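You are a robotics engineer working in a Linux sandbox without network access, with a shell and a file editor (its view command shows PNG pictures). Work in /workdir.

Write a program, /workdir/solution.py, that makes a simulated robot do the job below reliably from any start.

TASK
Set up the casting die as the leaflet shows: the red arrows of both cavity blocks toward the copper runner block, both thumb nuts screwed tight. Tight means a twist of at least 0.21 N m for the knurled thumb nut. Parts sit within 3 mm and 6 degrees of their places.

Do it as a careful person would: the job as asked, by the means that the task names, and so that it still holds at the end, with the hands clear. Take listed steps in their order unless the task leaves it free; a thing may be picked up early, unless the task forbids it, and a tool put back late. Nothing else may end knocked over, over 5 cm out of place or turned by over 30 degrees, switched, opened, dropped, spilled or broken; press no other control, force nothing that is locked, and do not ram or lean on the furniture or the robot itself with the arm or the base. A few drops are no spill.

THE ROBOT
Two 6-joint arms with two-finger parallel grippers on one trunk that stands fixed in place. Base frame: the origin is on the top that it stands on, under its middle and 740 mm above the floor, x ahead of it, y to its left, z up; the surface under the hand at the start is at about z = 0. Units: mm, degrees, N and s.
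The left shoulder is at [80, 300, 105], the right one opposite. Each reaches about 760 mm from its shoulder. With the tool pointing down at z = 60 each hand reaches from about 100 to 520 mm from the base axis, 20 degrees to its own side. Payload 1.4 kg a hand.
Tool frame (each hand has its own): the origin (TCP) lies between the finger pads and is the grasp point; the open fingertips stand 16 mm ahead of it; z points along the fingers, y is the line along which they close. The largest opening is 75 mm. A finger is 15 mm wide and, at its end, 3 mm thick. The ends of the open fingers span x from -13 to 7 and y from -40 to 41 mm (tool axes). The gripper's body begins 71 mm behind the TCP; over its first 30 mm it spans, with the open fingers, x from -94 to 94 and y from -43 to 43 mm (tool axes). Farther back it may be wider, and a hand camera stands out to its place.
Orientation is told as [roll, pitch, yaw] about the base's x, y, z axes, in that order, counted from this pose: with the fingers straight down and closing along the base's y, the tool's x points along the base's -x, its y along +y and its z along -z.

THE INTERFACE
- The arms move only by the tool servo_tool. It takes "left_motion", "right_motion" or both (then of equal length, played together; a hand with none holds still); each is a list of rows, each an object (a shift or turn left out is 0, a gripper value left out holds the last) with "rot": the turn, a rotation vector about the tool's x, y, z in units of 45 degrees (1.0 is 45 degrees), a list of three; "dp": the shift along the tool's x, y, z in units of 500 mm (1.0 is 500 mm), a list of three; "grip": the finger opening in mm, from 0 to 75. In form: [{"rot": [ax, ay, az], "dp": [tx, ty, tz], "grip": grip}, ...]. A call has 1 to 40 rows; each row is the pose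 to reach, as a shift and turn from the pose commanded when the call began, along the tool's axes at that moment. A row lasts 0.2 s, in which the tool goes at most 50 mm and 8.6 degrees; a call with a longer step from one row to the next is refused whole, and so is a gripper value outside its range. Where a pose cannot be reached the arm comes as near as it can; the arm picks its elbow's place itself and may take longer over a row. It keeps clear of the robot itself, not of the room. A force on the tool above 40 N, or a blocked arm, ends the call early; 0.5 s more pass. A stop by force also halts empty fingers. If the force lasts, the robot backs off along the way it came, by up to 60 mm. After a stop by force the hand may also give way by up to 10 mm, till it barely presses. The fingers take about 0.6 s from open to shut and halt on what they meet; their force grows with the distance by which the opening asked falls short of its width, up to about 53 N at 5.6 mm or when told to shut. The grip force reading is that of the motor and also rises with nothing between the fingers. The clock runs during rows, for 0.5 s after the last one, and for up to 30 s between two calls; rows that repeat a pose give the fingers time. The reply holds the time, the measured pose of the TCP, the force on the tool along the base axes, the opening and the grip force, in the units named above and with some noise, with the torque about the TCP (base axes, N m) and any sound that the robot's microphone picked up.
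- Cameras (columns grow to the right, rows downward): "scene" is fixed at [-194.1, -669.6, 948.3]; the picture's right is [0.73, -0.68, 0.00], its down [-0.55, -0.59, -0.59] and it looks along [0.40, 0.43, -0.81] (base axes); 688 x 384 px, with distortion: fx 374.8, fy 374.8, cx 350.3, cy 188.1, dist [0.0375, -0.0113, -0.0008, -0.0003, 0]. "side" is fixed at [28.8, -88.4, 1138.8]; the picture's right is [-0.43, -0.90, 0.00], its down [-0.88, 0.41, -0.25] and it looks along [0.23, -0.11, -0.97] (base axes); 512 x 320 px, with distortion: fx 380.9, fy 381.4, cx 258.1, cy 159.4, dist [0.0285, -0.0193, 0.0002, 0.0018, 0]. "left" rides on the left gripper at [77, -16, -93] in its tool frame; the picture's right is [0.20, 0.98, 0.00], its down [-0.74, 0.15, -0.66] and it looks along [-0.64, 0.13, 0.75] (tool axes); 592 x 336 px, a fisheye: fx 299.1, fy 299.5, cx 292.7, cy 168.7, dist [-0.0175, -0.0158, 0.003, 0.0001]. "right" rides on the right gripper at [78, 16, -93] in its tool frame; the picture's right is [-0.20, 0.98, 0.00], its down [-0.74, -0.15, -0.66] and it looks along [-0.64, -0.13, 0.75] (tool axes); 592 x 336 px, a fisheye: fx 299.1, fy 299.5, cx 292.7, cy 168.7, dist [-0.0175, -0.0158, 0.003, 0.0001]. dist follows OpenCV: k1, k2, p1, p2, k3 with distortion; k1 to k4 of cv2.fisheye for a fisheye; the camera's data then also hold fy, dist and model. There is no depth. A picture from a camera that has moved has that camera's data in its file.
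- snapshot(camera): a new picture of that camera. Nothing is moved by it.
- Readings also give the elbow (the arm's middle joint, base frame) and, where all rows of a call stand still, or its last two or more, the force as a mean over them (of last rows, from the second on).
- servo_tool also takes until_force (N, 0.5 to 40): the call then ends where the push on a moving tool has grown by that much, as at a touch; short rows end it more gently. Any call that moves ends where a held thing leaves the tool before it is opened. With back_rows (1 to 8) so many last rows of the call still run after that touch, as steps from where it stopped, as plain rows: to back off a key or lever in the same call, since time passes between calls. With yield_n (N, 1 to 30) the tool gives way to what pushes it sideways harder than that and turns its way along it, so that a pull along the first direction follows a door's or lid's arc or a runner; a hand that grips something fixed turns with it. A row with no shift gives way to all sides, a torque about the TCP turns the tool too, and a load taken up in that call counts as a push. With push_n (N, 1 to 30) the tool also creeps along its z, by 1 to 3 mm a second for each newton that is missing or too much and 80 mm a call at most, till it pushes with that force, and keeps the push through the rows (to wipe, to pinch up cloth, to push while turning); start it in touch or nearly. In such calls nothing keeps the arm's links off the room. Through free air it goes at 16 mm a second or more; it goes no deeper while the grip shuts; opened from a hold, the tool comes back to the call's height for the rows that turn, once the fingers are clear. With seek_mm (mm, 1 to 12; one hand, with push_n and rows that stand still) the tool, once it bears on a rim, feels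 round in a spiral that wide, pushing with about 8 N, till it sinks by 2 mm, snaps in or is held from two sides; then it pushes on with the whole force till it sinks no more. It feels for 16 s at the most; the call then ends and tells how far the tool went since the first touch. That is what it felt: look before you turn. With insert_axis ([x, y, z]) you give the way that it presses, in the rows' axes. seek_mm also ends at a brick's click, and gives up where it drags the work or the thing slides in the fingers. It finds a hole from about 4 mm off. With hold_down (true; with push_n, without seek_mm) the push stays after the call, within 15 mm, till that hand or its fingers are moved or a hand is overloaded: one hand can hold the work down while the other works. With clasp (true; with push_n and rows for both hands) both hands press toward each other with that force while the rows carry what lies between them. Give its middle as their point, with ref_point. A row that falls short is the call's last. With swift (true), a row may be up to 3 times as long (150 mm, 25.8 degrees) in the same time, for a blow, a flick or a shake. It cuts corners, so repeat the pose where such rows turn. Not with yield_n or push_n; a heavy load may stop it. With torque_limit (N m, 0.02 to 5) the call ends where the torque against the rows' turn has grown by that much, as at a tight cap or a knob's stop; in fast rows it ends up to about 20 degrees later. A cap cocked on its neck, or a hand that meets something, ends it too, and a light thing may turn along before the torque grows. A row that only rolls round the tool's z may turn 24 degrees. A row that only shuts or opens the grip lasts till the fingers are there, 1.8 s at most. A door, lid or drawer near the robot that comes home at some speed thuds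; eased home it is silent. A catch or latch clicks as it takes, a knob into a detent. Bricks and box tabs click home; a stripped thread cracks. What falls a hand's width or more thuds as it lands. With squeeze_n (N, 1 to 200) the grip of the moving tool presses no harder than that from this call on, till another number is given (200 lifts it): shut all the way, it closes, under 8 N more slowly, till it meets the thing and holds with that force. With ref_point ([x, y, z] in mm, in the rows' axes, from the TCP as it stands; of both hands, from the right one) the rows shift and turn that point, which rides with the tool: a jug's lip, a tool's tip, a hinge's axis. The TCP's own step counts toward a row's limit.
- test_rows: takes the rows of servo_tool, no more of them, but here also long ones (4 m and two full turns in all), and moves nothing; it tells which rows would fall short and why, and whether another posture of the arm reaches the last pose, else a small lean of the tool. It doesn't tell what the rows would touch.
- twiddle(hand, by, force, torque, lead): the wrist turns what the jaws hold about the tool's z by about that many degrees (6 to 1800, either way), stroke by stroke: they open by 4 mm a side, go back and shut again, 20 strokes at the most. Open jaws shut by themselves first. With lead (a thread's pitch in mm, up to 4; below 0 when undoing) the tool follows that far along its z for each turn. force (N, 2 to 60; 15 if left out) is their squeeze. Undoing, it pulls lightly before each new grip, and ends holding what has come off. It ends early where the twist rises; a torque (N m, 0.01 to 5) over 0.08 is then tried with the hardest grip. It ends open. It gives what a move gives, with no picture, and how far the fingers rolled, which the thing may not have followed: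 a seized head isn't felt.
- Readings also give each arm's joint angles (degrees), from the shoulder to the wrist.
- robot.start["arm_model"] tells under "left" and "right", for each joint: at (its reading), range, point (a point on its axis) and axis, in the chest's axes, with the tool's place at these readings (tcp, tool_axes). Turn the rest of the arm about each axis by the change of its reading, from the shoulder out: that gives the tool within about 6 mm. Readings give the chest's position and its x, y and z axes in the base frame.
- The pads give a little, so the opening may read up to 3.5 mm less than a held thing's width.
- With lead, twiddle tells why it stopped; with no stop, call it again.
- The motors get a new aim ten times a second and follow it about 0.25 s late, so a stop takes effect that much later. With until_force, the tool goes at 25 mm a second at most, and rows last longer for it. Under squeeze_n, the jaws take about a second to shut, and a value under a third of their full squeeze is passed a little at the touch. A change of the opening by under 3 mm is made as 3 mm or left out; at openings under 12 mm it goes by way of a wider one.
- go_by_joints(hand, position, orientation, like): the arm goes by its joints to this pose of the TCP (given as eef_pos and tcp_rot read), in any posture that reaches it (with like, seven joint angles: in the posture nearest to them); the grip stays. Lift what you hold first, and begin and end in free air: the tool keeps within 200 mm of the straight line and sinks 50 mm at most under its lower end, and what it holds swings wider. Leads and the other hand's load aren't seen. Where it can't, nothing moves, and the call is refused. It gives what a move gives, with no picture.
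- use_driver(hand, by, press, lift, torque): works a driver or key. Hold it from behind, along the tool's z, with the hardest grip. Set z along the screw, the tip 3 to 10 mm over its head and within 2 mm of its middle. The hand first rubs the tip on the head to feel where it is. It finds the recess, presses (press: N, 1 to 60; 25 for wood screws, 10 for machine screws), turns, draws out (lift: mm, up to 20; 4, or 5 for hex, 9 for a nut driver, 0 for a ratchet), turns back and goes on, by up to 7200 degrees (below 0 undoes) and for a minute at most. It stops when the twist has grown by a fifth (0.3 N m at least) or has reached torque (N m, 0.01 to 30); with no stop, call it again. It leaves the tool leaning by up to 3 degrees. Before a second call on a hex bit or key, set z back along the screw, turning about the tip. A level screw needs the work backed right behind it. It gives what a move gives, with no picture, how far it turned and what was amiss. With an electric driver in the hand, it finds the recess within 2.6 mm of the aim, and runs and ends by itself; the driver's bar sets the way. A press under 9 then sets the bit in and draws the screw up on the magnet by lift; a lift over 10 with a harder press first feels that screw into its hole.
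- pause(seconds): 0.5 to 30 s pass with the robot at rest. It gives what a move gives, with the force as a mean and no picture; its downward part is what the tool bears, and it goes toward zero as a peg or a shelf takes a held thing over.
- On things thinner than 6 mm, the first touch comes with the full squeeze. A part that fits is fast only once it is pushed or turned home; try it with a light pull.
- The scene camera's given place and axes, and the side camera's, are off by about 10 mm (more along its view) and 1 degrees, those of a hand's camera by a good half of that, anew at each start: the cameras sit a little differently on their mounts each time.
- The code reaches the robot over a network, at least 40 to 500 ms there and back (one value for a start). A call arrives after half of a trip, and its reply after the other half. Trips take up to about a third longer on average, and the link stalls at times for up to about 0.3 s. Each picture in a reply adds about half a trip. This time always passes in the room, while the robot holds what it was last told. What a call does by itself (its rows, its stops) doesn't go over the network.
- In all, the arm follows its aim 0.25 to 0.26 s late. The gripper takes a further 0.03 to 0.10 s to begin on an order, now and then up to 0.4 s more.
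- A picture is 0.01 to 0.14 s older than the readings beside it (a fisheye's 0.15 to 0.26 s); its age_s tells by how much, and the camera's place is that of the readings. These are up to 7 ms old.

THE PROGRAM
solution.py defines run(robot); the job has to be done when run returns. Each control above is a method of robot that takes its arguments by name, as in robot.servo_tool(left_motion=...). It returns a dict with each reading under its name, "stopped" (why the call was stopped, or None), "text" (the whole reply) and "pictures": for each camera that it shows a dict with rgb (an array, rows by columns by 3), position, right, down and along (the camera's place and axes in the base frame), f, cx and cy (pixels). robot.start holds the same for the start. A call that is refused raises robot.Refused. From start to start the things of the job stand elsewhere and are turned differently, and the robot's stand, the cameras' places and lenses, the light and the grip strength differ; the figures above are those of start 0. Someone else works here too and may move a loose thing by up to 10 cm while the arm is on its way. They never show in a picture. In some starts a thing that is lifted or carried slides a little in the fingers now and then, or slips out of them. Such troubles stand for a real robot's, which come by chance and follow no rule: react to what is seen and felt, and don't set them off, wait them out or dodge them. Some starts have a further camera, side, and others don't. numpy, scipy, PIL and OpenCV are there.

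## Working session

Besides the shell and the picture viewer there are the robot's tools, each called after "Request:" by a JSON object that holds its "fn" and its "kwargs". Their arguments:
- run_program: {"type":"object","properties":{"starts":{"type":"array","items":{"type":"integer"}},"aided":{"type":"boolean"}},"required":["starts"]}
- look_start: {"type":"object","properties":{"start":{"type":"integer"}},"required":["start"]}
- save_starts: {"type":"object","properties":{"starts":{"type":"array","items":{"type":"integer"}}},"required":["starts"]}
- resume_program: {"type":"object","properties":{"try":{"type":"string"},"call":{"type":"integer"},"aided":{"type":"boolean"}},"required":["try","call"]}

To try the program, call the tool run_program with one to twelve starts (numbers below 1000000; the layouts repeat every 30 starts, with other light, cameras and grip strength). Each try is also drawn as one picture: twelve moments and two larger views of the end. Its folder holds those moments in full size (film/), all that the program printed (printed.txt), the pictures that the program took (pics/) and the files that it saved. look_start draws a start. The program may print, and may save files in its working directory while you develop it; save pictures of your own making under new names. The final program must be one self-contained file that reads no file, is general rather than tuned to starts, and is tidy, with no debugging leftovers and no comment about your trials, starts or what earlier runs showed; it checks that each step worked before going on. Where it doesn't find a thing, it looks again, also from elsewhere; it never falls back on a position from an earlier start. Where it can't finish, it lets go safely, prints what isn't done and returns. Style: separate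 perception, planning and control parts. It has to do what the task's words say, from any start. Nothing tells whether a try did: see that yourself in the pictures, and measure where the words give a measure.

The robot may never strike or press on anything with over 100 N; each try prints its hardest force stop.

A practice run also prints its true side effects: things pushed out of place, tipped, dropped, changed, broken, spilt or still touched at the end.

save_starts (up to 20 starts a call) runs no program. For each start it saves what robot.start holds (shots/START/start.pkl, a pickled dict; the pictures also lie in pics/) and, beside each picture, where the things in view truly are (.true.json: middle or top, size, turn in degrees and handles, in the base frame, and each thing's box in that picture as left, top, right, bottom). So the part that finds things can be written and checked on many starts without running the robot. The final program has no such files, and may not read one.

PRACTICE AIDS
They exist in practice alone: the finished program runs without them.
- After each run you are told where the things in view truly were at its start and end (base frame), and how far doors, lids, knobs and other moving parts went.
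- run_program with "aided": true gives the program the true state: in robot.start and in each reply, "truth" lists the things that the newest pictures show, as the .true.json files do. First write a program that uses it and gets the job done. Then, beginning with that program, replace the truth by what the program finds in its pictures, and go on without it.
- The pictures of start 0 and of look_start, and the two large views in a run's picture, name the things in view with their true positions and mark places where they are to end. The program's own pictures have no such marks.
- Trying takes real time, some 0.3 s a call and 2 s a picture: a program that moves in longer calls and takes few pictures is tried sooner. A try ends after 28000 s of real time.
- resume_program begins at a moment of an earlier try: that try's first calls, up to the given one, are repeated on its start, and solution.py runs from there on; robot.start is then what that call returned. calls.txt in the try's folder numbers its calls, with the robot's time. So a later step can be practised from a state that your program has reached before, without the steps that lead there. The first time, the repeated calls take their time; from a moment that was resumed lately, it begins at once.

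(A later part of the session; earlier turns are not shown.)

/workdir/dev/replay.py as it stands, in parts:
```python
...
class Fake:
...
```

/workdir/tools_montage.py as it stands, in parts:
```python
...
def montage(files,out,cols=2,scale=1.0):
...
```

Request:
{"fn": "run_program", "kwargs": {"starts": [244,245,246,247,248,249,250,252,255,263]}}

```text
start 244: the program ran to its end; ended at 2485 s after 2104 calls; force stops 0; side effects: none; picture: runs/053_start244/film.png
truly, at the start (base frame, mm): copper runner block middle [188.0, 178.0, 19.0], turned -38.0 degrees; cavity block middle [324.0, 128.0, 10.0], turned 73.0 degrees; slot core middle [190.0, -60.0, 10.0], turned 144.0 degrees; cover block middle [242.0, 32.0, 6.0], turned -173.0 degrees; thick washer middle [166.0, 41.0, 6.0], turned 162.0 degrees; cavity block middle [393.0, -682.0, 10.0], turned 142.0 degrees; slot core middle [110.0, -154.0, 10.0], turned 140.0 degrees; cover block middle [143.0, -434.0, 6.0], turned -133.0 degrees; thick washer middle [111.0, -558.0, 6.0], turned 93.0 degrees; guide pillar middle [232.0, -567.0, 35.0], turned -91.0 degrees; guide pillar middle [282.0, -567.0, 35.0], turned -91.0 degrees; clamp plate middle [436.0, -173.0, 6.0], turned -88.0 degrees; sprue bush middle [395.0, -518.0, 12.0], turned 0.0 degrees; pouring cone middle [464.0, -279.0, 30.0], turned -109.0 degrees; knurled thumb nut middle [365.0, -199.0, 7.0], turned 173.0 degrees; knurled thumb nut middle [427.0, -403.0, 7.0], turned -70.0 degrees
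truly, at the end (base frame, mm): copper runner block middle [285.0, -160.0, 29.0], turned -90.0 degrees; cavity block middle [285.0, -210.0, 26.0], turned 90.0 degrees; slot core middle [285.0, -209.0, 38.0], turned 90.0 degrees; cover block middle [284.0, -111.0, 42.0], turned -90.0 degrees; thick washer middle [285.0, -63.0, 66.0], turned 148.0 degrees; cavity block middle [285.0, -111.0, 26.0], turned -90.0 degrees; slot core middle [284.0, -111.0, 38.0], turned 90.0 degrees; cover block middle [285.0, -209.0, 42.0], turned 91.0 degrees; thick washer middle [285.0, -257.0, 66.0], turned -130.0 degrees; guide pillar middle [285.0, -40.0, 37.0], turned 45.0 degrees; guide pillar middle [285.0, -280.0, 37.0], turned -177.0 degrees; clamp plate middle [284.0, -159.0, 54.0], turned -90.0 degrees; sprue bush middle [284.0, -158.0, 60.0], turned 121.0 degrees; pouring cone middle [285.0, -158.0, 82.0], turned 0.0 degrees; knurled thumb nut middle [285.0, -257.0, 86.0], turned -155.0 degrees; knurled thumb nut middle [285.0, -63.0, 86.0], turned 48.0 degrees
DROP copper runner block lift
Trouble: the copper runner block slipped out of the hand
  at 291
DROP cavity block lift
Trouble: the cavity block slipped out of the hand
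  at 531
DROP thick washer lift
Trouble: the thick washer slipped out of the hand
  at 1902
Not done: thumb nut not tight, thumb nut not tight
cpu 161 calls 2104

start 245: the program ran to its end; ended at 2070 s after 2064 calls; force stops 0; side effects: none; picture: runs/053_start245/film.png
truly, at the start (base frame, mm): copper runner block middle [428.0, 117.0, 19.0], turned 116.0 degrees; cavity block middle [179.0, 68.0, 10.0], turned 162.0 degrees; slot core middle [159.0, -185.0, 10.0], turned 132.0 degrees; cover block middle [125.0, -95.0, 6.0], turned -10.0 degrees; thick washer middle [381.0, 4.0, 6.0], turned 153.0 degrees; cavity block middle [345.0, -487.0, 10.0], turned -38.0 degrees; slot core middle [430.0, -505.0, 10.0], turned 73.0 degrees; cover block middle [215.0, -773.0, 6.0], turned -61.0 degrees; thick washer middle [144.0, -387.0, 6.0], turned 106.0 degrees; guide pillar middle [245.0, -665.0, 35.0], turned -90.0 degrees; guide pillar middle [295.0, -665.0, 35.0], turned -90.0 degrees; clamp plate middle [413.0, -231.0, 6.0], turned -84.0 degrees; sprue bush middle [392.0, -739.0, 12.0], turned 68.0 degrees; pouring cone middle [143.0, -579.0, 18.0], turned -57.0 degrees; knurled thumb nut middle [251.0, -69.0, 7.0], turned -111.0 degrees; knurled thumb nut middle [124.0, -505.0, 7.0], turned -23.0 degrees
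truly, at the end (base frame, mm): copper runner block middle [285.0, -260.0, 29.0], turned -90.0 degrees; cavity block middle [285.0, -210.0, 26.0], turned -90.0 degrees; slot core middle [284.0, -309.0, 38.0], turned 90.0 degrees; cover block middle [285.0, -210.0, 42.0], turned 90.0 degrees; thick washer middle [285.0, -163.0, 66.0], turned -85.0 degrees; cavity block middle [285.0, -309.0, 26.0], turned 90.0 degrees; slot core middle [285.0, -210.0, 38.0], turned -90.0 degrees; cover block middle [284.0, -308.0, 42.0], turned -90.0 degrees; thick washer middle [285.0, -357.0, 66.0], turned 44.0 degrees; guide pillar middle [285.0, -140.0, 37.0], turned 149.0 degrees; guide pillar middle [285.0, -380.0, 37.0], turned -14.0 degrees; clamp plate middle [284.0, -260.0, 54.0], turned -90.0 degrees; sprue bush middle [284.0, -260.0, 60.0], turned 71.0 degrees; pouring cone middle [284.0, -260.0, 82.0], turned 18.0 degrees; knurled thumb nut middle [285.0, -357.0, 86.0], turned 143.0 degrees; knurled thumb nut middle [285.0, -163.0, 86.0], turned 98.0 degrees
DROP copper runner block lift
Trouble: the copper runner block slipped out of the hand
  at 256
DROP cavity block lift
Trouble: the cavity block slipped out of the hand
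  at 599
DROP slot core lift
Trouble: the slot core slipped out of the hand
  at 1096
Not done: thumb nut not tight, thumb nut not tight
cpu 154 calls 2064

start 246: the program ran to its end; ended at 2002 s after 1855 calls; force stops 0; side effects: none; picture: runs/053_start246/film.png
truly, at the start (base frame, mm): copper runner block middle [344.0, 334.0, 19.0], turned -2.0 degrees; cavity block middle [143.0, 120.0, 10.0], turned 85.0 degrees; slot core middle [547.0, 302.0, 10.0], turned 1.0 degrees; cover block middle [186.0, 244.0, 6.0], turned 108.0 degrees; thick washer middle [325.0, 449.0, 6.0], turned -119.0 degrees; cavity block middle [437.0, -224.0, 10.0], turned -39.0 degrees; slot core middle [185.0, -40.0, 10.0], turned -36.0 degrees; cover block middle [261.0, -173.0, 6.0], turned -28.0 degrees; thick washer middle [354.0, -217.0, 6.0], turned 162.0 degrees; guide pillar middle [222.0, -409.0, 35.0], turned -86.0 degrees; guide pillar middle [272.0, -405.0, 35.0], turned -86.0 degrees; clamp plate middle [428.0, 95.0, 6.0], turned -107.0 degrees; sprue bush middle [503.0, -334.0, 12.0], turned -23.0 degrees; pouring cone middle [404.0, -26.0, 30.0], turned -164.0 degrees; knurled thumb nut middle [408.0, 282.0, 7.0], turned 128.0 degrees; knurled thumb nut middle [155.0, -228.0, 7.0], turned -177.0 degrees
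truly, at the end (base frame, mm): copper runner block middle [285.0, 40.0, 29.0], turned 90.0 degrees; cavity block middle [285.0, 89.0, 26.0], turned -90.0 degrees; slot core middle [284.0, -10.0, 38.0], turned -90.0 degrees; cover block middle [285.0, 89.0, 42.0], turned 90.0 degrees; thick washer middle [325.0, 449.0, 6.0], turned -119.0 degrees; cavity block middle [285.0, -10.0, 26.0], turned 90.0 degrees; slot core middle [285.0, 89.0, 38.0], turned 90.0 degrees; cover block middle [284.0, -10.0, 42.0], turned 90.0 degrees; thick washer middle [354.0, -217.0, 6.0], turned 162.0 degrees; guide pillar middle [267.0, -136.0, 5.0], turned 89.0 degrees; guide pillar middle [272.0, -405.0, 35.0], turned -86.0 degrees; clamp plate middle [428.0, 95.0, 6.0], turned -107.0 degrees; sprue bush middle [503.0, -334.0, 12.0], turned -23.0 degrees; pouring cone middle [404.0, -26.0, 30.0], turned -164.0 degrees; knurled thumb nut middle [408.0, 282.0, 7.0], turned 128.0 degrees; knurled thumb nut middle [155.0, -228.0, 7.0], turned -177.0 degrees
DROP copper runner block lane
Trouble: the copper runner block slipped out of the hand
  at 133
DROP slot core hover
Trouble: the slot core slipped out of the hand
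  at 1323
DROP guide pillar lane
Trouble: the guide pillar slipped out of the hand
  at 1755
Trouble: the guide pillar isn't where it was
  at 1781
Trouble: the guide pillar isn't where it was
  at 1820
Trouble: the guide pillar isn't where it was
  at 1829
Trouble: no way is found to take the guide pillar to its place
  at 1835
Trouble: the right arm was stopped: stopped in row 21 (right hand): the arm was blocked (hand on something outside); the commanded pose is now the measured one
Stopped: the right arm was stopped: stopped in row 21 (right hand): the arm was blocked (hand on something outside); the commanded pose is now the measured one
Not done: guide pillar not in place, guide pillar not in place, clamp plate not in place, sprue bush not in place, pouring cone not in place, thick washer not in place, thick washer not in place, thumb nut not in place, thumb nut not in place, thumb nut not tight, thumb nut not tight
cpu 175 calls 1855

start 247: the program ran to its end; ended at 2726 s after 2450 calls; force stops 0; side effects: none; picture: runs/053_start247/film.png
truly, at the start (base frame, mm): copper runner block middle [466.0, 620.0, 19.0], turned -101.0 degrees; cavity block middle [235.0, 670.0, 10.0], turned 12.0 degrees; slot core middle [143.0, 542.0, 10.0], turned 34.0 degrees; cover block middle [384.0, 433.0, 6.0], turned -11.0 degrees; thick washer middle [122.0, 399.0, 6.0], turned 163.0 degrees; cavity block middle [349.0, 41.0, 10.0], turned -178.0 degrees; slot core middle [102.0, 102.0, 10.0], turned -88.0 degrees; cover block middle [377.0, -216.0, 6.0], turned -135.0 degrees; thick washer middle [144.0, -257.0, 6.0], turned 21.0 degrees; guide pillar middle [232.0, -35.0, 35.0], turned -89.0 degrees; guide pillar middle [282.0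, -35.0, 35.0], turned -89.0 degrees; clamp plate middle [412.0, 250.0, 6.0], turned -97.0 degrees; sprue bush middle [458.0, -85.0, 12.0], turned 95.0 degrees; pouring cone middle [145.0, -146.0, 18.0], turned 76.0 degrees; knurled thumb nut middle [349.0, 589.0, 7.0], turned 85.0 degrees; knurled thumb nut middle [212.0, -105.0, 7.0], turned -151.0 degrees
truly, at the end (base frame, mm): copper runner block middle [285.0, 240.0, 29.0], turned 90.0 degrees; cavity block middle [285.0, 289.0, 26.0], turned -90.0 degrees; slot core middle [285.0, 289.0, 38.0], turned -90.0 degrees; cover block middle [285.0, 289.0, 42.0], turned -90.0 degrees; thick washer middle [285.0, 143.0, 66.0], turned -151.0 degrees; cavity block middle [285.0, 190.0, 26.0], turned 90.0 degrees; slot core middle [285.0, 190.0, 38.0], turned -90.0 degrees; cover block middle [284.0, 190.0, 42.0], turned -90.0 degrees; thick washer middle [285.0, 337.0, 66.0], turned -54.0 degrees; guide pillar middle [285.0, 120.0, 37.0], turned -45.0 degrees; guide pillar middle [285.0, 360.0, 37.0], turned 151.0 degrees; clamp plate middle [284.0, 239.0, 54.0], turned 90.0 degrees; sprue bush middle [285.0, 239.0, 60.0], turned -167.0 degrees; pouring cone middle [285.0, 239.0, 82.0], turned 31.0 degrees; knurled thumb nut middle [285.0, 337.0, 86.0], turned 6.0 degrees; knurled thumb nut middle [285.0, 143.0, 86.0], turned -16.0 degrees
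Trouble: the slot core isn't where it was
  at 967
DROP sprue bush lane
Trouble: the sprue bush slipped out of the hand
  at 1696
DROP thick washer lane
Trouble: the thick washer slipped out of the hand
  at 2028
Trouble: the left hand doesn't get to the thick washer
  at 2098
DROP thumb nut lane
Trouble: the thumb nut slipped out of the hand
  at 2329
Not done: thumb nut not tight, thumb nut not tight
cpu 174 calls 2450

start 248: the program ran to its end; ended at 2808 s after 2746 calls; force stops 0; side effects: none; picture: runs/053_start248/film.png
truly, at the start (base frame, mm): copper runner block middle [216.0, 659.0, 19.0], turned 43.0 degrees; cavity block middle [132.0, 441.0, 10.0], turned -85.0 degrees; slot core middle [332.0, 409.0, 10.0], turned 35.0 degrees; cover block middle [395.0, 591.0, 6.0], turned -127.0 degrees; thick washer middle [181.0, 169.0, 6.0], turned 0.0 degrees; cavity block middle [207.0, -254.0, 10.0], turned 48.0 degrees; slot core middle [360.0, 42.0, 10.0], turned -143.0 degrees; cover block middle [269.0, 44.0, 6.0], turned -50.0 degrees; thick washer middle [481.0, -251.0, 6.0], turned -38.0 degrees; guide pillar middle [148.0, -69.0, 35.0], turned -115.0 degrees; guide pillar middle [193.0, -90.0, 35.0], turned -115.0 degrees; clamp plate middle [454.0, 304.0, 6.0], turned -86.0 degrees; sprue bush middle [421.0, 203.0, 12.0], turned 86.0 degrees; pouring cone middle [125.0, -4.0, 18.0], turned -128.0 degrees; knurled thumb nut middle [229.0, 443.0, 7.0], turned 143.0 degrees; knurled thumb nut middle [408.0, -108.0, 7.0], turned 111.0 degrees
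truly, at the end (base frame, mm): copper runner block middle [285.0, 240.0, 29.0], turned -90.0 degrees; cavity block middle [285.0, 290.0, 26.0], turned -90.0 degrees; slot core middle [284.0, 191.0, 38.0], turned -90.0 degrees; cover block middle [284.0, 290.0, 42.0], turned 90.0 degrees; thick washer middle [285.0, 338.0, 66.0], turned -167.0 degrees; cavity block middle [285.0, 190.0, 26.0], turned 90.0 degrees; slot core middle [284.0, 290.0, 38.0], turned -90.0 degrees; cover block middle [284.0, 191.0, 42.0], turned -90.0 degrees; thick washer middle [285.0, 143.0, 66.0], turned 17.0 degrees; guide pillar middle [285.0, 120.0, 37.0], turned -75.0 degrees; guide pillar middle [285.0, 360.0, 37.0], turned -75.0 degrees; clamp plate middle [284.0, 240.0, 54.0], turned -90.0 degrees; sprue bush middle [284.0, 240.0, 60.0], turned 130.0 degrees; pouring cone middle [284.0, 240.0, 82.0], turned -83.0 degrees; knurled thumb nut middle [285.0, 337.0, 86.0], turned 141.0 degrees; knurled thumb nut middle [285.0, 143.0, 86.0], turned 157.0 degrees
DROP slot core hover
Trouble: the slot core slipped out of the hand
  at 1056
DROP pouring cone lift
Trouble: the pouring cone slipped out of the hand
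  at 2091
DROP thick washer lift
Trouble: the thick washer slipped out of the hand
  at 2339
Not done: thumb nut not tight, thumb nut not tight
cpu 207 calls 2746

start 249: the program ran to its end; ended at 3270 s after 2606 calls; force stops 0; side effects: none; picture: runs/053_start249/film.png
truly, at the start (base frame, mm): copper runner block middle [519.0, 413.0, 19.0], turned 158.0 degrees; cavity block middle [174.0, 228.0, 10.0], turned -89.0 degrees; slot core middle [489.0, 278.0, 10.0], turned 91.0 degrees; cover block middle [221.0, 425.0, 6.0], turned 151.0 degrees; thick washer middle [123.0, 385.0, 6.0], turned -154.0 degrees; cavity block middle [163.0, 39.0, 10.0], turned -162.0 degrees; slot core middle [189.0, -365.0, 10.0], turned 3.0 degrees; cover block middle [522.0, -138.0, 6.0], turned -109.0 degrees; thick washer middle [153.0, -108.0, 6.0], turned -167.0 degrees; guide pillar middle [245.0, -265.0, 35.0], turned -90.0 degrees; guide pillar middle [295.0, -265.0, 35.0], turned -90.0 degrees; clamp plate middle [410.0, 206.0, 6.0], turned -80.0 degrees; sprue bush middle [476.0, -257.0, 12.0], turned 155.0 degrees; pouring cone middle [304.0, -159.0, 18.0], turned 110.0 degrees; knurled thumb nut middle [348.0, 447.0, 7.0], turned 152.0 degrees; knurled thumb nut middle [62.0, -95.0, 7.0], turned -35.0 degrees
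truly, at the end (base frame, mm): copper runner block middle [285.0, 140.0, 29.0], turned 90.0 degrees; cavity block middle [285.0, 189.0, 26.0], turned -90.0 degrees; slot core middle [284.0, 189.0, 38.0], turned -90.0 degrees; cover block middle [284.0, 189.0, 42.0], turned 90.0 degrees; thick washer middle [286.0, 237.0, 66.0], turned -125.0 degrees; slot core middle [285.0, 90.0, 38.0], turned -90.0 degrees; cover block middle [284.0, 90.0, 42.0], turned -90.0 degrees; thick washer middle [284.0, 43.0, 66.0], turned 139.0 degrees; guide pillar middle [285.0, 20.0, 37.0], turned -165.0 degrees; clamp plate middle [284.0, 139.0, 54.0], turned -90.0 degrees; sprue bush middle [284.0, 140.0, 60.0], turned -102.0 degrees; pouring cone middle [283.0, 140.0, 82.0], turned 92.0 degrees; knurled thumb nut middle [285.0, 237.0, 86.0], turned 75.0 degrees; knurled thumb nut middle [285.0, 43.0, 86.0], turned -36.0 degrees; wooden pin stand middle [331.0, -265.0, 11.0], turned -90.0 degrees; die bolster middle [285.0, 140.0, 45.0], turned -90.0 degrees
DROP cover block lift
Trouble: the cover block slipped out of the hand
  at 926
DROP guide pillar hover
Trouble: the guide pillar slipped out of the hand
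  at 1214
DROP thick washer lift
Trouble: the thick washer slipped out of the hand
  at 2350
Not done: thumb nut not tight, thumb nut not tight
cpu 315 calls 2606

start 250: the program ran to its end; ended at 5547 s after 5144 calls; force stops 0; side effects: none; picture: runs/053_start250/film.png
truly, at the start (base frame, mm): copper runner block middle [296.0, 239.0, 19.0], turned 153.0 degrees; cavity block middle [145.0, 23.0, 10.0], turned 178.0 degrees; slot core middle [1.0, 225.0, 10.0], turned -59.0 degrees; cover block middle [349.0, 131.0, 6.0], turned 3.0 degrees; thick washer middle [215.0, 11.0, 6.0], turned -87.0 degrees; cavity block middle [369.0, -429.0, 10.0], turned 135.0 degrees; slot core middle [384.0, -300.0, 10.0], turned 82.0 degrees; cover block middle [8.0, -112.0, 6.0], turned 19.0 degrees; thick washer middle [28.0, -499.0, 6.0], turned 48.0 degrees; guide pillar middle [157.0, -630.0, 35.0], turned -76.0 degrees; guide pillar middle [206.0, -619.0, 35.0], turned -76.0 degrees; clamp plate middle [326.0, -88.0, 6.0], turned -90.0 degrees; sprue bush middle [258.0, -649.0, 12.0], turned 149.0 degrees; pouring cone middle [250.0, -441.0, 18.0], turned 82.0 degrees; knurled thumb nut middle [-63.0, -52.0, 7.0], turned 5.0 degrees; knurled thumb nut middle [310.0, -522.0, 7.0], turned -173.0 degrees
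truly, at the end (base frame, mm): copper runner block middle [185.0, -160.0, 29.0], turned -90.0 degrees; cavity block middle [185.0, -209.0, 26.0], turned 90.0 degrees; slot core middle [185.0, -110.0, 38.0], turned -90.0 degrees; cover block middle [186.0, -110.0, 42.0], turned -90.0 degrees; thick washer middle [104.0, -54.0, 9.0], turned 2.0 degrees; slot core middle [185.0, -210.0, 38.0], turned -90.0 degrees; cover block middle [185.0, -210.0, 42.0], turned -90.0 degrees; thick washer middle [185.0, -257.0, 66.0], turned -135.0 degrees; guide pillar middle [185.0, -280.0, 37.0], turned -59.0 degrees; guide pillar middle [185.0, -40.0, 37.0], turned 31.0 degrees; clamp plate middle [184.0, -160.0, 54.0], turned -90.0 degrees; sprue bush middle [185.0, -160.0, 60.0], turned -77.0 degrees; pouring cone middle [185.0, -159.0, 82.0], turned 156.0 degrees; knurled thumb nut middle [185.0, -257.0, 86.0], turned 136.0 degrees; knurled thumb nut middle [185.0, -63.0, 86.0], turned -51.0 degrees; wooden pin stand middle [239.0, -611.0, 11.0], turned -76.0 degrees
DROP copper runner block lift
Trouble: the copper runner block slipped out of the hand
  at 989
DROP cavity block lane
Trouble: the cavity block slipped out of the hand
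  at 1303
Trouble: the left arm fell short of a pose
  at 1776
Trouble: the left hand doesn't get to the slot core
  at 2223
Trouble: the slot core slipped out of the hand
  at 2270
Trouble: the right arm fell short of a pose
  at 2786
Trouble: the cover block slipped out of the hand
  at 2800
DROP thick washer hover
Trouble: the thick washer slipped out of the hand
  at 3576
Trouble: the thick washer doesn't go in
  at 3881
Trouble: the thick washer doesn't go in
  at 4073
Trouble: the thick washer doesn't go in
  at 4355
Trouble: the thick washer doesn't go in
  at 4546
Trouble: the thick washer slipped out of the hand
  at 4607
Not done: thumb nut not tight, thumb nut not tight
cpu 398 calls 5144

start 252: the program ran to its end; ended at 3227 s after 3386 calls; force stops 0; side effects: none; picture: runs/053_start252/film.png
truly, at the start (base frame, mm): copper runner block middle [311.0, 314.0, 19.0], turned -144.0 degrees; cavity block middle [139.0, 401.0, 10.0], turned 31.0 degrees; slot core middle [464.0, -54.0, 10.0], turned 69.0 degrees; cover block middle [168.0, 69.0, 6.0], turned 119.0 degrees; thick washer middle [157.0, 210.0, 6.0], turned -168.0 degrees; cavity block middle [149.0, -56.0, 10.0], turned 62.0 degrees; slot core middle [571.0, -243.0, 10.0], turned 55.0 degrees; cover block middle [464.0, -382.0, 6.0], turned 167.0 degrees; thick washer middle [28.0, -140.0, 6.0], turned -86.0 degrees; guide pillar middle [203.0, -388.0, 35.0], turned -109.0 degrees; guide pillar middle [250.0, -404.0, 35.0], turned -109.0 degrees; clamp plate middle [397.0, -7.0, 6.0], turned -88.0 degrees; sprue bush middle [500.0, -274.0, 12.0], turned 174.0 degrees; pouring cone middle [247.0, -224.0, 18.0], turned -44.0 degrees; knurled thumb nut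 middle [379.0, 356.0, 7.0], turned -150.0 degrees; knurled thumb nut middle [372.0, -278.0, 7.0], turned -6.0 degrees
truly, at the end (base frame, mm): copper runner block middle [285.0, 40.0, 29.0], turned -90.0 degrees; cavity block middle [285.0, 90.0, 26.0], turned -90.0 degrees; slot core middle [285.0, 90.0, 38.0], turned -90.0 degrees; cover block middle [285.0, 90.0, 42.0], turned 90.0 degrees; thick washer middle [285.0, -56.0, 66.0], turned -35.0 degrees; cavity block middle [285.0, -9.0, 26.0], turned 90.0 degrees; slot core middle [285.0, -10.0, 38.0], turned 90.0 degrees; cover block middle [285.0, -10.0, 42.0], turned -90.0 degrees; thick washer middle [285.0, 137.0, 66.0], turned -144.0 degrees; guide pillar middle [285.0, -80.0, 37.0], turned -149.0 degrees; guide pillar middle [285.0, 160.0, 37.0], turned 90.0 degrees; clamp plate middle [284.0, 41.0, 54.0], turned -90.0 degrees; sprue bush middle [284.0, 41.0, 60.0], turned 44.0 degrees; pouring cone middle [285.0, 42.0, 82.0], turned -25.0 degrees; knurled thumb nut middle [285.0, 137.0, 86.0], turned 149.0 degrees; knurled thumb nut middle [285.0, -57.0, 86.0], turned 100.0 degrees
DROP cavity block lift
Trouble: the cavity block slipped out of the hand
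  at 245
DROP sprue bush lift
Trouble: the sprue bush slipped out of the hand
  at 2691
DROP pouring cone hover
Trouble: the pouring cone slipped out of the hand
  at 2869
Not done: thumb nut not tight, thumb nut not tight
cpu 241 calls 3386

start 255: the program ran to its end; ended at 2418 s after 2338 calls; force stops 0; side effects: none; picture: runs/053_start255/film.png
truly, at the start (base frame, mm): copper runner block middle [205.0, 105.0, 19.0], turned -137.0 degrees; cavity block middle [350.0, 99.0, 10.0], turned 20.0 degrees; slot core middle [322.0, 163.0, 10.0], turned 165.0 degrees; cover block middle [70.0, -97.0, 6.0], turned 109.0 degrees; thick washer middle [427.0, 230.0, 6.0], turned 154.0 degrees; cavity block middle [116.0, -466.0, 10.0], turned -174.0 degrees; slot core middle [438.0, -562.0, 10.0], turned -125.0 degrees; cover block middle [341.0, -450.0, 6.0], turned 62.0 degrees; thick washer middle [294.0, -667.0, 6.0], turned 30.0 degrees; guide pillar middle [181.0, -550.0, 35.0], turned -88.0 degrees; guide pillar middle [230.0, -548.0, 35.0], turned -88.0 degrees; clamp plate middle [398.0, -250.0, 6.0], turned 79.0 degrees; sprue bush middle [423.0, -400.0, 12.0], turned -73.0 degrees; pouring cone middle [198.0, -439.0, 18.0], turned -168.0 degrees; knurled thumb nut middle [444.0, 84.0, 7.0], turned 132.0 degrees; knurled thumb nut middle [368.0, -648.0, 7.0], turned 59.0 degrees
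truly, at the end (base frame, mm): copper runner block middle [285.0, -160.0, 29.0], turned 90.0 degrees; cavity block middle [285.0, -111.0, 26.0], turned -90.0 degrees; slot core middle [284.0, -110.0, 38.0], turned 90.0 degrees; cover block middle [284.0, -110.0, 42.0], turned 90.0 degrees; thick washer middle [285.0, -62.0, 66.0], turned -145.0 degrees; cavity block middle [285.0, -209.0, 26.0], turned 90.0 degrees; slot core middle [284.0, -210.0, 38.0], turned -90.0 degrees; cover block middle [284.0, -210.0, 42.0], turned 90.0 degrees; thick washer middle [285.0, -256.0, 66.0], turned 61.0 degrees; guide pillar middle [285.0, -280.0, 37.0], turned -75.0 degrees; guide pillar middle [285.0, -40.0, 37.0], turned 45.0 degrees; clamp plate middle [284.0, -159.0, 54.0], turned 90.0 degrees; sprue bush middle [284.0, -159.0, 60.0], turned -27.0 degrees; pouring cone middle [285.0, -160.0, 82.0], turned -92.0 degrees; knurled thumb nut middle [285.0, -63.0, 86.0], turned 133.0 degrees; knurled thumb nut middle [285.0, -257.0, 86.0], turned 88.0 degrees
DROP cavity block hover
Trouble: the cavity block slipped out of the hand
  at 528
DROP cover block lane
Trouble: the cover block slipped out of the hand
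  at 1106
DROP thumb nut hover
Trouble: the thumb nut slipped out of the hand
  at 2185
Not done: thumb nut not tight, thumb nut not tight
cpu 151 calls 2338

start 263: the program ran to its end; ended at 3674 s after 3391 calls; force stops 0; side effects: none; picture: runs/053_start263/film.png
truly, at the start (base frame, mm): copper runner block middle [355.0, 391.0, 19.0], turned 2.0 degrees; cavity block middle [209.0, 206.0, 10.0], turned -115.0 degrees; slot core middle [-18.0, 93.0, 10.0], turned 107.0 degrees; cover block middle [339.0, 273.0, 6.0], turned 64.0 degrees; cavity block middle [121.0, -60.0, 10.0], turned 146.0 degrees; slot core middle [367.0, -239.0, 10.0], turned 136.0 degrees; cover block middle [-34.0, -363.0, 6.0], turned 97.0 degrees; thick washer middle [524.0, -247.0, 6.0], turned 25.0 degrees; guide pillar middle [250.0, -428.0, 35.0], turned -94.0 degrees; guide pillar middle [300.0, -431.0, 35.0], turned -94.0 degrees; clamp plate middle [366.0, -3.0, 6.0], turned -102.0 degrees; sprue bush middle [146.0, -224.0, 12.0], turned 11.0 degrees; pouring cone middle [345.0, -332.0, 18.0], turned -85.0 degrees; knurled thumb nut middle [157.0, 73.0, 7.0], turned -91.0 degrees; knurled thumb nut middle [90.0, -143.0, 7.0], turned 160.0 degrees; wooden pin stand middle [335.0, -434.0, 11.0], turned -94.0 degrees
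truly, at the end (base frame, mm): copper runner block middle [235.0, -10.0, 29.0], turned -90.0 degrees; cavity block middle [235.0, 40.0, 26.0], turned -90.0 degrees; slot core middle [235.0, 40.0, 38.0], turned 90.0 degrees; cover block middle [235.0, 40.0, 42.0], turned -90.0 degrees; thick washer middle [235.0, 87.0, 66.0], turned 3.0 degrees; cavity block middle [235.0, -59.0, 26.0], turned 90.0 degrees; slot core middle [235.0, -59.0, 38.0], turned -90.0 degrees; cover block middle [235.0, -59.0, 42.0], turned -90.0 degrees; thick washer middle [235.0, -107.0, 66.0], turned -177.0 degrees; guide pillar middle [235.0, 110.0, 37.0], turned 32.0 degrees; clamp plate middle [234.0, -9.0, 54.0], turned -90.0 degrees; sprue bush middle [234.0, -9.0, 60.0], turned 178.0 degrees; pouring cone middle [240.0, -10.0, 85.0], turned -25.0 degrees; knurled thumb nut middle [235.0, -107.0, 86.0], turned 135.0 degrees; knurled thumb nut middle [235.0, 87.0, 86.0], turned -168.0 degrees; wooden pin stand middle [335.0, -435.0, 11.0], turned -94.0 degrees
DROP cavity block lane
Trouble: the cavity block slipped out of the hand
  at 402
DROP cover block hover
Trouble: the cover block slipped out of the hand
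  at 1350
Trouble: the right arm fell short of a pose
  at 1460
Trouble: the right arm fell short of a pose
  at 1630
Trouble: the right arm fell short of a pose
  at 1643
Trouble: the right arm fell short of a pose
  at 1659
Trouble: the right hand doesn't get to the cover block
  at 1745
Trouble: the right arm fell short of a pose
  at 1770
DROP thick washer lift
Trouble: the thick washer slipped out of the hand
  at 2567
Trouble: the thick washer doesn't go in
  at 2698
Trouble: the left arm fell short of a pose
  at 3056
Trouble: the left hand doesn't get to the thumb nut
  at 3111
Trouble: the left hand doesn't get to the thumb nut
  at 3155
Not done: thumb nut not tight, thumb nut not tight
cpu 242 calls 3391
```

```bash
cd /workdir && awk '$1>=2330' runs/053_start263/trace.txt | grep -v "stage" | cut -c1-150 | head -120
```

```text
PLAN {'cover block': np.str_('hover'), 'cavity block': np.str_('lane'), 'thick washer': np.str_('lift')}
  attempt True [8.0 5.0]
  attempt True [0.0 5.0]
  attempt True [4.0 10.0]
  attempt True [-4.0 10.0]
  attempt True [-3.5 0.0]
  attempt True [-3.5 0.0]
  attempt True [-7.1 7.1]
  attempt True [-7.1 -7.1]
  attempt True [0.0 9.0]
  2331 look 5 / 5 0.85/0.75 0.61/0.26  [2.1 1.9 43.3 0.5 -0.8 -0.2] gap 26.6 w 0.5
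  2335 look 6 / 6 0.80/0.75 0.62/0.26  [0.7 0.1 19.1 -5.4 -5.6 -0.1] gap 26.6 w 0.8
  2341 look 4 / 4 0.90/0.69 0.69/0.26  [0.4 0.8 -0.4 0.2 -0.1 0.1] gap 26.6 w 0.8
  attempt True [-5.7 5.7]
  2345 look 5 / 5 0.90/0.86  [-0.2 0.5 -0.0 -0.0 -0.0 -75.0] gap 36.5 w 0.0
2392 TAKE pouring cone right pitch 10 tilt 0  cost 5.3 2.9 seat [342.7 -329.5 -0.0]
  2394 look 2 / 2 0.73/1.00   gap 61.4 w 0.0
  2397 look 2 / 2 0.57/1.00   gap 61.4 w 0.0
  2400 look 2 / 2 0.57/1.00   gap 61.4 w 0.0
  2405 look 5 / 5 0.58/0.74 0.64/0.17  [2.7 2.3 39.1 -0.2 -1.4 0.5] gap 40.3 w 0.5
  2409 look 5 / 5 0.58/0.74 0.74/0.17  [-1.0 -2.0 18.7 -4.5 3.8 -0.1] gap 40.3 w 0.5
  2411 look 5 / 5 0.58/0.74 0.73/0.18  [-0.0 -0.7 16.9 -4.3 4.2 0.1] gap 40.3 w 0.5
  2417 look 4 / 4 0.64/0.68 0.72/0.19  [-0.6 1.0 -0.6 0.3 0.1 0.2] gap 40.3 w 0.5
  attempt True [4.2 4.2]
  2421 look 4 / 4 0.60/1.00  [-0.7 1.2 -0.1 -0.2 -0.0 30.0] gap 50.2 w 0.0
2553 TAKE thick washer right pitch 10 tilt 0  cost 10.2 5.6 seat [520.4 -242.2 -0.0]
  2555 look 1 / 1 0.51/1.00   gap 40.3 w 0.0
  2557 look 1 / 1 0.60/1.00   gap 40.3 w 0.0
  2559 look 1 / 1 0.46/1.00   gap 40.3 w 0.0
  2561 look 1 / 1 0.54/1.00   gap 40.3 w 0.0
  2563 look 1 / 1 0.53/1.00   gap 40.3 w 0.0
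2565 DROP thick washer lift [522.0 -241.4 29.8]
2567 TROUBLE the thick washer slipped out of the hand
  2574 READ 3 True [('thick washer', '[519.9 -244.8 5.8]', 0)]
2578 TAKE thick washer right pitch 10 tilt 0  cost 10.1 5.6 seat [519.9 -244.8 -0.0]
  2580 look 1 / 1 0.55/1.00   gap 40.0 w 0.0
  2582 look 1 / 1 0.55/1.00   gap 40.0 w 0.0
  2584 look 1 / 1 0.56/1.00   gap 40.0 w 0.0
  2586 look 1 / 1 0.51/1.00   gap 40.0 w 0.0
  2591 look 4 / 4 0.67/0.55 0.44/0.22  [1.7 -7.2 51.5 -1.3 -1.7 -0.3] gap 17.6 w 0.2
  2596 look 5 / 6 0.69/0.55 0.61/0.21  [-7.6 1.4 40.0 0.0 -11.1 -0.1] gap 17.6 w 0.1
  2598 look 5 / 6 0.70/0.53 0.55/0.21  [-6.3 0.8 39.3 -0.0 -10.9 0.0] gap 17.6 w 0.1
  2600 look 5 / 6 0.67/0.53 0.52/0.22  [-4.7 0.8 39.4 0.2 -11.3 0.0] gap 17.6 w 0.1
  2607 look 5 / 5 0.49/0.41 0.58/0.17  [-0.4 -0.6 7.7 -0.8 -0.5 -0.3] gap 17.6 w 0.1
  attempt False [-12.0 0.0]
  2611 look 5 / 6 0.63/0.53 0.59/0.22  [1.4 3.9 35.9 -7.8 -9.3 -0.2] gap 17.3 w 0.1
  2613 look 5 / 5 0.60/0.53 0.59/0.22  [2.9 3.0 37.3 -8.1 -8.9 0.2] gap 17.3 w 0.2
  2615 look 5 / 5 0.65/0.53 0.58/0.22  [1.2 1.9 37.1 -8.2 -8.6 0.1] gap 17.3 w 0.2
  2622 look 5 / 5 0.51/0.47 0.58/0.17  [-0.4 -0.7 10.9 -1.0 -0.5 -0.4] gap 17.3 w 0.2
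  attempt False [-8.5 8.5]
  2626 look 5 / 6 0.61/0.53 0.48/0.22  [2.2 4.3 36.7 -11.4 -0.4 -0.1] gap 17.3 w 0.2
  2628 look 5 / 5 0.59/0.53 0.50/0.21  [1.2 2.1 36.5 -11.8 0.1 -0.0] gap 17.3 w 0.3
  2630 look 5 / 6 0.60/0.53 0.47/0.22  [1.6 1.8 38.2 -12.0 -0.0 -0.0] gap 17.3 w 0.3
  2637 look 5 / 5 0.53/0.45 0.55/0.17  [-2.6 -1.2 11.6 -1.2 -0.3 -0.4] gap 17.3 w 0.3
  attempt False [0.0 12.0]
  2641 look 5 / 6 0.74/0.53 0.63/0.23  [1.2 -0.4 38.2 8.5 -9.0 0.3] gap 17.3 w 0.3
  2643 look 5 / 6 0.75/0.53 0.64/0.22  [-0.5 -0.6 38.1 8.4 -8.5 0.0] gap 17.3 w 0.3
  2650 look 5 / 5 0.54/0.47 0.60/0.17  [2.0 -0.8 10.6 -1.1 -1.5 -0.5] gap 17.3 w 0.3
  attempt False [-8.5 -8.5]
  2654 look 5 / 6 0.71/0.53 0.62/0.23  [-1.7 1.6 38.9 0.2 -12.3 0.0] gap 17.3 w 0.3
  2656 look 5 / 5 0.74/0.53 0.57/0.23  [-1.5 -0.1 39.0 -0.1 -12.0 -0.0] gap 17.3 w 0.3
  2663 look 5 / 5 0.50/0.47 0.50/0.17  [-0.1 -1.0 10.2 -0.9 -0.7 -0.8] gap 17.3 w 0.3
  attempt False [-12.0 0.0]
  2667 look 5 / 5 0.73/0.53 0.59/0.22  [-1.5 1.5 38.5 -8.2 -8.8 0.1] gap 17.3 w 0.3
  2674 look 5 / 5 0.50/0.47 0.55/0.17  [-3.9 -1.1 10.9 -1.1 0.1 -0.6] gap 17.3 w 0.3
  attempt False [-8.5 8.5]
  2678 look 5 / 6 0.71/0.53 0.41/0.19  [1.0 2.9 38.7 -11.8 -0.2 -0.0] gap 17.3 w 0.3
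  2685 look 5 / 5 0.54/0.47 0.52/0.18  [3.5 -0.7 8.9 -0.8 -1.2 -0.7] gap 17.3 w 0.3
  attempt False [0.0 12.0]
  2689 look 5 / 6 0.74/0.53 0.56/0.23  [0.1 -0.7 38.3 8.5 -8.5 0.2] gap 17.3 w 0.3
  2691 look 5 / 5 0.73/0.53 0.56/0.22  [-1.1 -0.9 38.1 8.4 -8.4 0.0] gap 17.3 w 0.3
  2698 look 5 / 5 0.50/0.47 0.51/0.17  [-0.1 -1.1 9.1 -0.8 -0.7 -0.7] gap 17.3 w 0.3
  attempt False [-8.5 -8.5]
2698 TROUBLE the thick washer doesn't go in
  2706 look 5 / 5 0.76/0.53   gap 17.3 w 0.3
  2714 look 5 / 5 0.62/1.00   gap 27.5 w 0.0
  2714 PUT True [230.0 -210.0 0.0] 0
2795 TAKE thick washer right pitch 0 tilt 0  cost 8.4 5.0 seat [232.5 -209.5 -0.0]
  2800 look 6 / 6 0.57/1.00   gap 39.4 w 0.0
  2803 look 6 / 6 0.51/1.00   gap 39.4 w 0.0
  2806 look 5 / 5 0.56/1.00   gap 39.4 w 0.0
  2814 look 6 / 7 0.60/0.57 0.47/0.45  [0.1 -2.8 49.4 -1.0 -1.6 -0.9] gap 18.6 w 0.2
  2819 look 7 / 7 0.57/0.57 0.63/0.44  [-1.7 2.4 39.6 -8.5 -8.5 0.0] gap 18.6 w 0.2
  2828 look 5 / 5 0.49/0.41 0.52/0.39  [-0.7 -0.8 1.1 -0.1 0.1 -0.0] gap 18.6 w 0.2
  attempt True [-8.5 8.5]
  2832 look 4 / 5 0.66/0.88  [-0.8 -0.3 -0.0 -0.0 -0.0 15.0] gap 28.5 w 0.0
2900 TAKE thick washer right pitch 37 tilt 0  cost 22.1 6.7 seat [118.0 264.3 -0.0]
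  2907 look 1 / 1 0.54/1.00   gap 39.4 w 0.0
  2910 look 1 / 1 0.65/1.00   gap 39.4 w 0.0
  2913 look 1 / 1 0.67/1.00   gap 39.4 w 0.0
  2916 look 1 / 1 0.63/1.00   gap 39.4 w 0.0
  2919 look 1 / 1 0.66/1.00   gap 39.4 w 0.0
  2922 look 1 / 1 0.73/1.00   gap 39.4 w 0.0
  2925 look 1 / 1 0.68/1.00   gap 39.4 w 0.0
  2934 look 5 / 5 0.68/0.62 0.67/0.15  [-0.5 -0.7 53.5 0.8 0.1 -0.3] gap 17.6 w 0.2
  2942 look 5 / 5 0.58/0.60 0.60/0.20  [-1.8 -0.7 38.0 8.2 -8.3 0.0] gap 17.6 w 0.2
  2954 look 5 / 5 0.74/0.38 0.62/0.16  [1.5 -0.2 -3.2 -0.1 -0.5 -0.3] gap 17.6 w 0.2
  attempt True [-8.5 -8.5]
  2960 look 5 / 5 0.72/0.66  [0.9 -0.2 -0.0 -0.0 0.0 -75.0] gap 27.5 w 0.0
2992 TAKE thumb nut right pitch 0 tilt 0  cost 6.8 2.6 seat [148.7 72.6 0.2]
  2998 look 5 / 5 0.65/1.00   gap 48.6 w 0.0
  3001 look 3 / 4 0.65/1.00   gap 48.6 w 0.0
  3004 look 4 / 4 0.66/1.00   gap 48.6 w 0.0
  3007 look 3 / 3 0.64/1.00   gap 48.6 w 0.0
  3015 look 7 / 8 0.73/0.63 0.56/0.39  [0.3 0.6 38.0 -0.1 0.1 0.7] gap 28.2 w 0.5
  3020 look 7 / 8 0.74/0.63 0.54/0.38  [-3.7 -0.2 26.9 -0.1 -9.8 -0.2] gap 28.2 w 0.5
  3022 look 7 / 8 0.73/0.63 0.61/0.36  [-2.7 0.3 26.8 0.0 -10.0 -0.3] gap 28.2 w 0.5
  3027 look 7 / 8 0.70/0.63 0.61/0.38  [-0.1 -0.4 7.1 0.0 0.3 -0.2] gap 28.2 w 0.5
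  attempt True [-10.0 0.0]
  sweep 35
3040 TAKE thumb nut left pitch 0 tilt 0  cost 7.0 2.6 seat [84.7 -144.4 0.0]
  3047 look 3 / 3 0.53/1.00   gap 48.6 w 0.0
  3050 look 3 / 3 0.58/1.00   gap 48.6 w 0.0
  3054 look 2 / 2 0.52/1.00   gap 48.6 w 0.0
  3056 SHORT row 3: the arm would meet the robot's body; short by 4.0 mm and 1.0 degrees
3056 TROUBLE the left arm fell short of a pose
3073 TAKE thumb nut left pitch 0 tilt 0  cost 9.7 2.6 seat [84.8 -145.0 0.0]
  3078 look 2 / 2 0.53/1.00   gap 39.7 w 0.0
  3081 look 2 / 2 0.47/1.00   gap 39.7 w 0.0
  3087 look 2 / 2 0.57/1.00   gap 39.7 w 0.0
```

```bash
cd /workdir && cat t67.py; python3 t67.py 053_start263 2417 3391 2>&1 | tail -2
```

```text
from dev.replay import *
run=sys.argv[1];r=Fake(run);ims=[]
a,b=map(int,sys.argv[2:4])
for i in range(a-1,b):
    name,kw,o=r.log[i-r.first]
    if name=='snapshot':
        im=cv2.imdecode(list(o['pictures'].values())[0]['rgb'],1)[...,::-1].copy();cv2.putText(im,str(i+1),(5,25),0,.8,(0,255,0),2);ims.append(im)
montage(ims,'v/f.png',min(3,len(ims)),1)
```

View /workdir/v/f.png

```text
read_image /workdir/v/f.png failed: ret.returncode=1, ret.stderr=b'convert: the picture is 1776x11088 pixels; each side may be at most 4096\n'
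```

```bash
cd /workdir && cat > t67.py <<'E'
from dev.replay import *
run=sys.argv[1];r=Fake(run);ims=[]
a,b=map(int,sys.argv[2:4]);step=int(sys.argv[4]) if len(sys.argv)>4 else 1;sc=float(sys.argv[5]) if len(sys.argv)>5 else 1
for i in [i for i in range(a-1,min(b,len(r.log)+r.first)) if r.log[i-r.first][0]=='snapshot'][::step]:
    name,kw,o=r.log[i-r.first]
    im=cv2.imdecode(list(o['pictures'].values())[0]['rgb'],1)[...,::-1].copy();cv2.putText(im,str(i+1),(5,25),0,1,(0,255,0),2);ims.append(cv2.resize(im,None,fx=sc,fy=sc,interpolation=cv2.INTER_AREA))
montage(ims,'v/f.png',min(int(3.2/sc),len(ims)),1)
E
python3 t67.py 053_start263 2417 3391 2 0.45 2>&1 | tail -2
```

```text
(no output)
```

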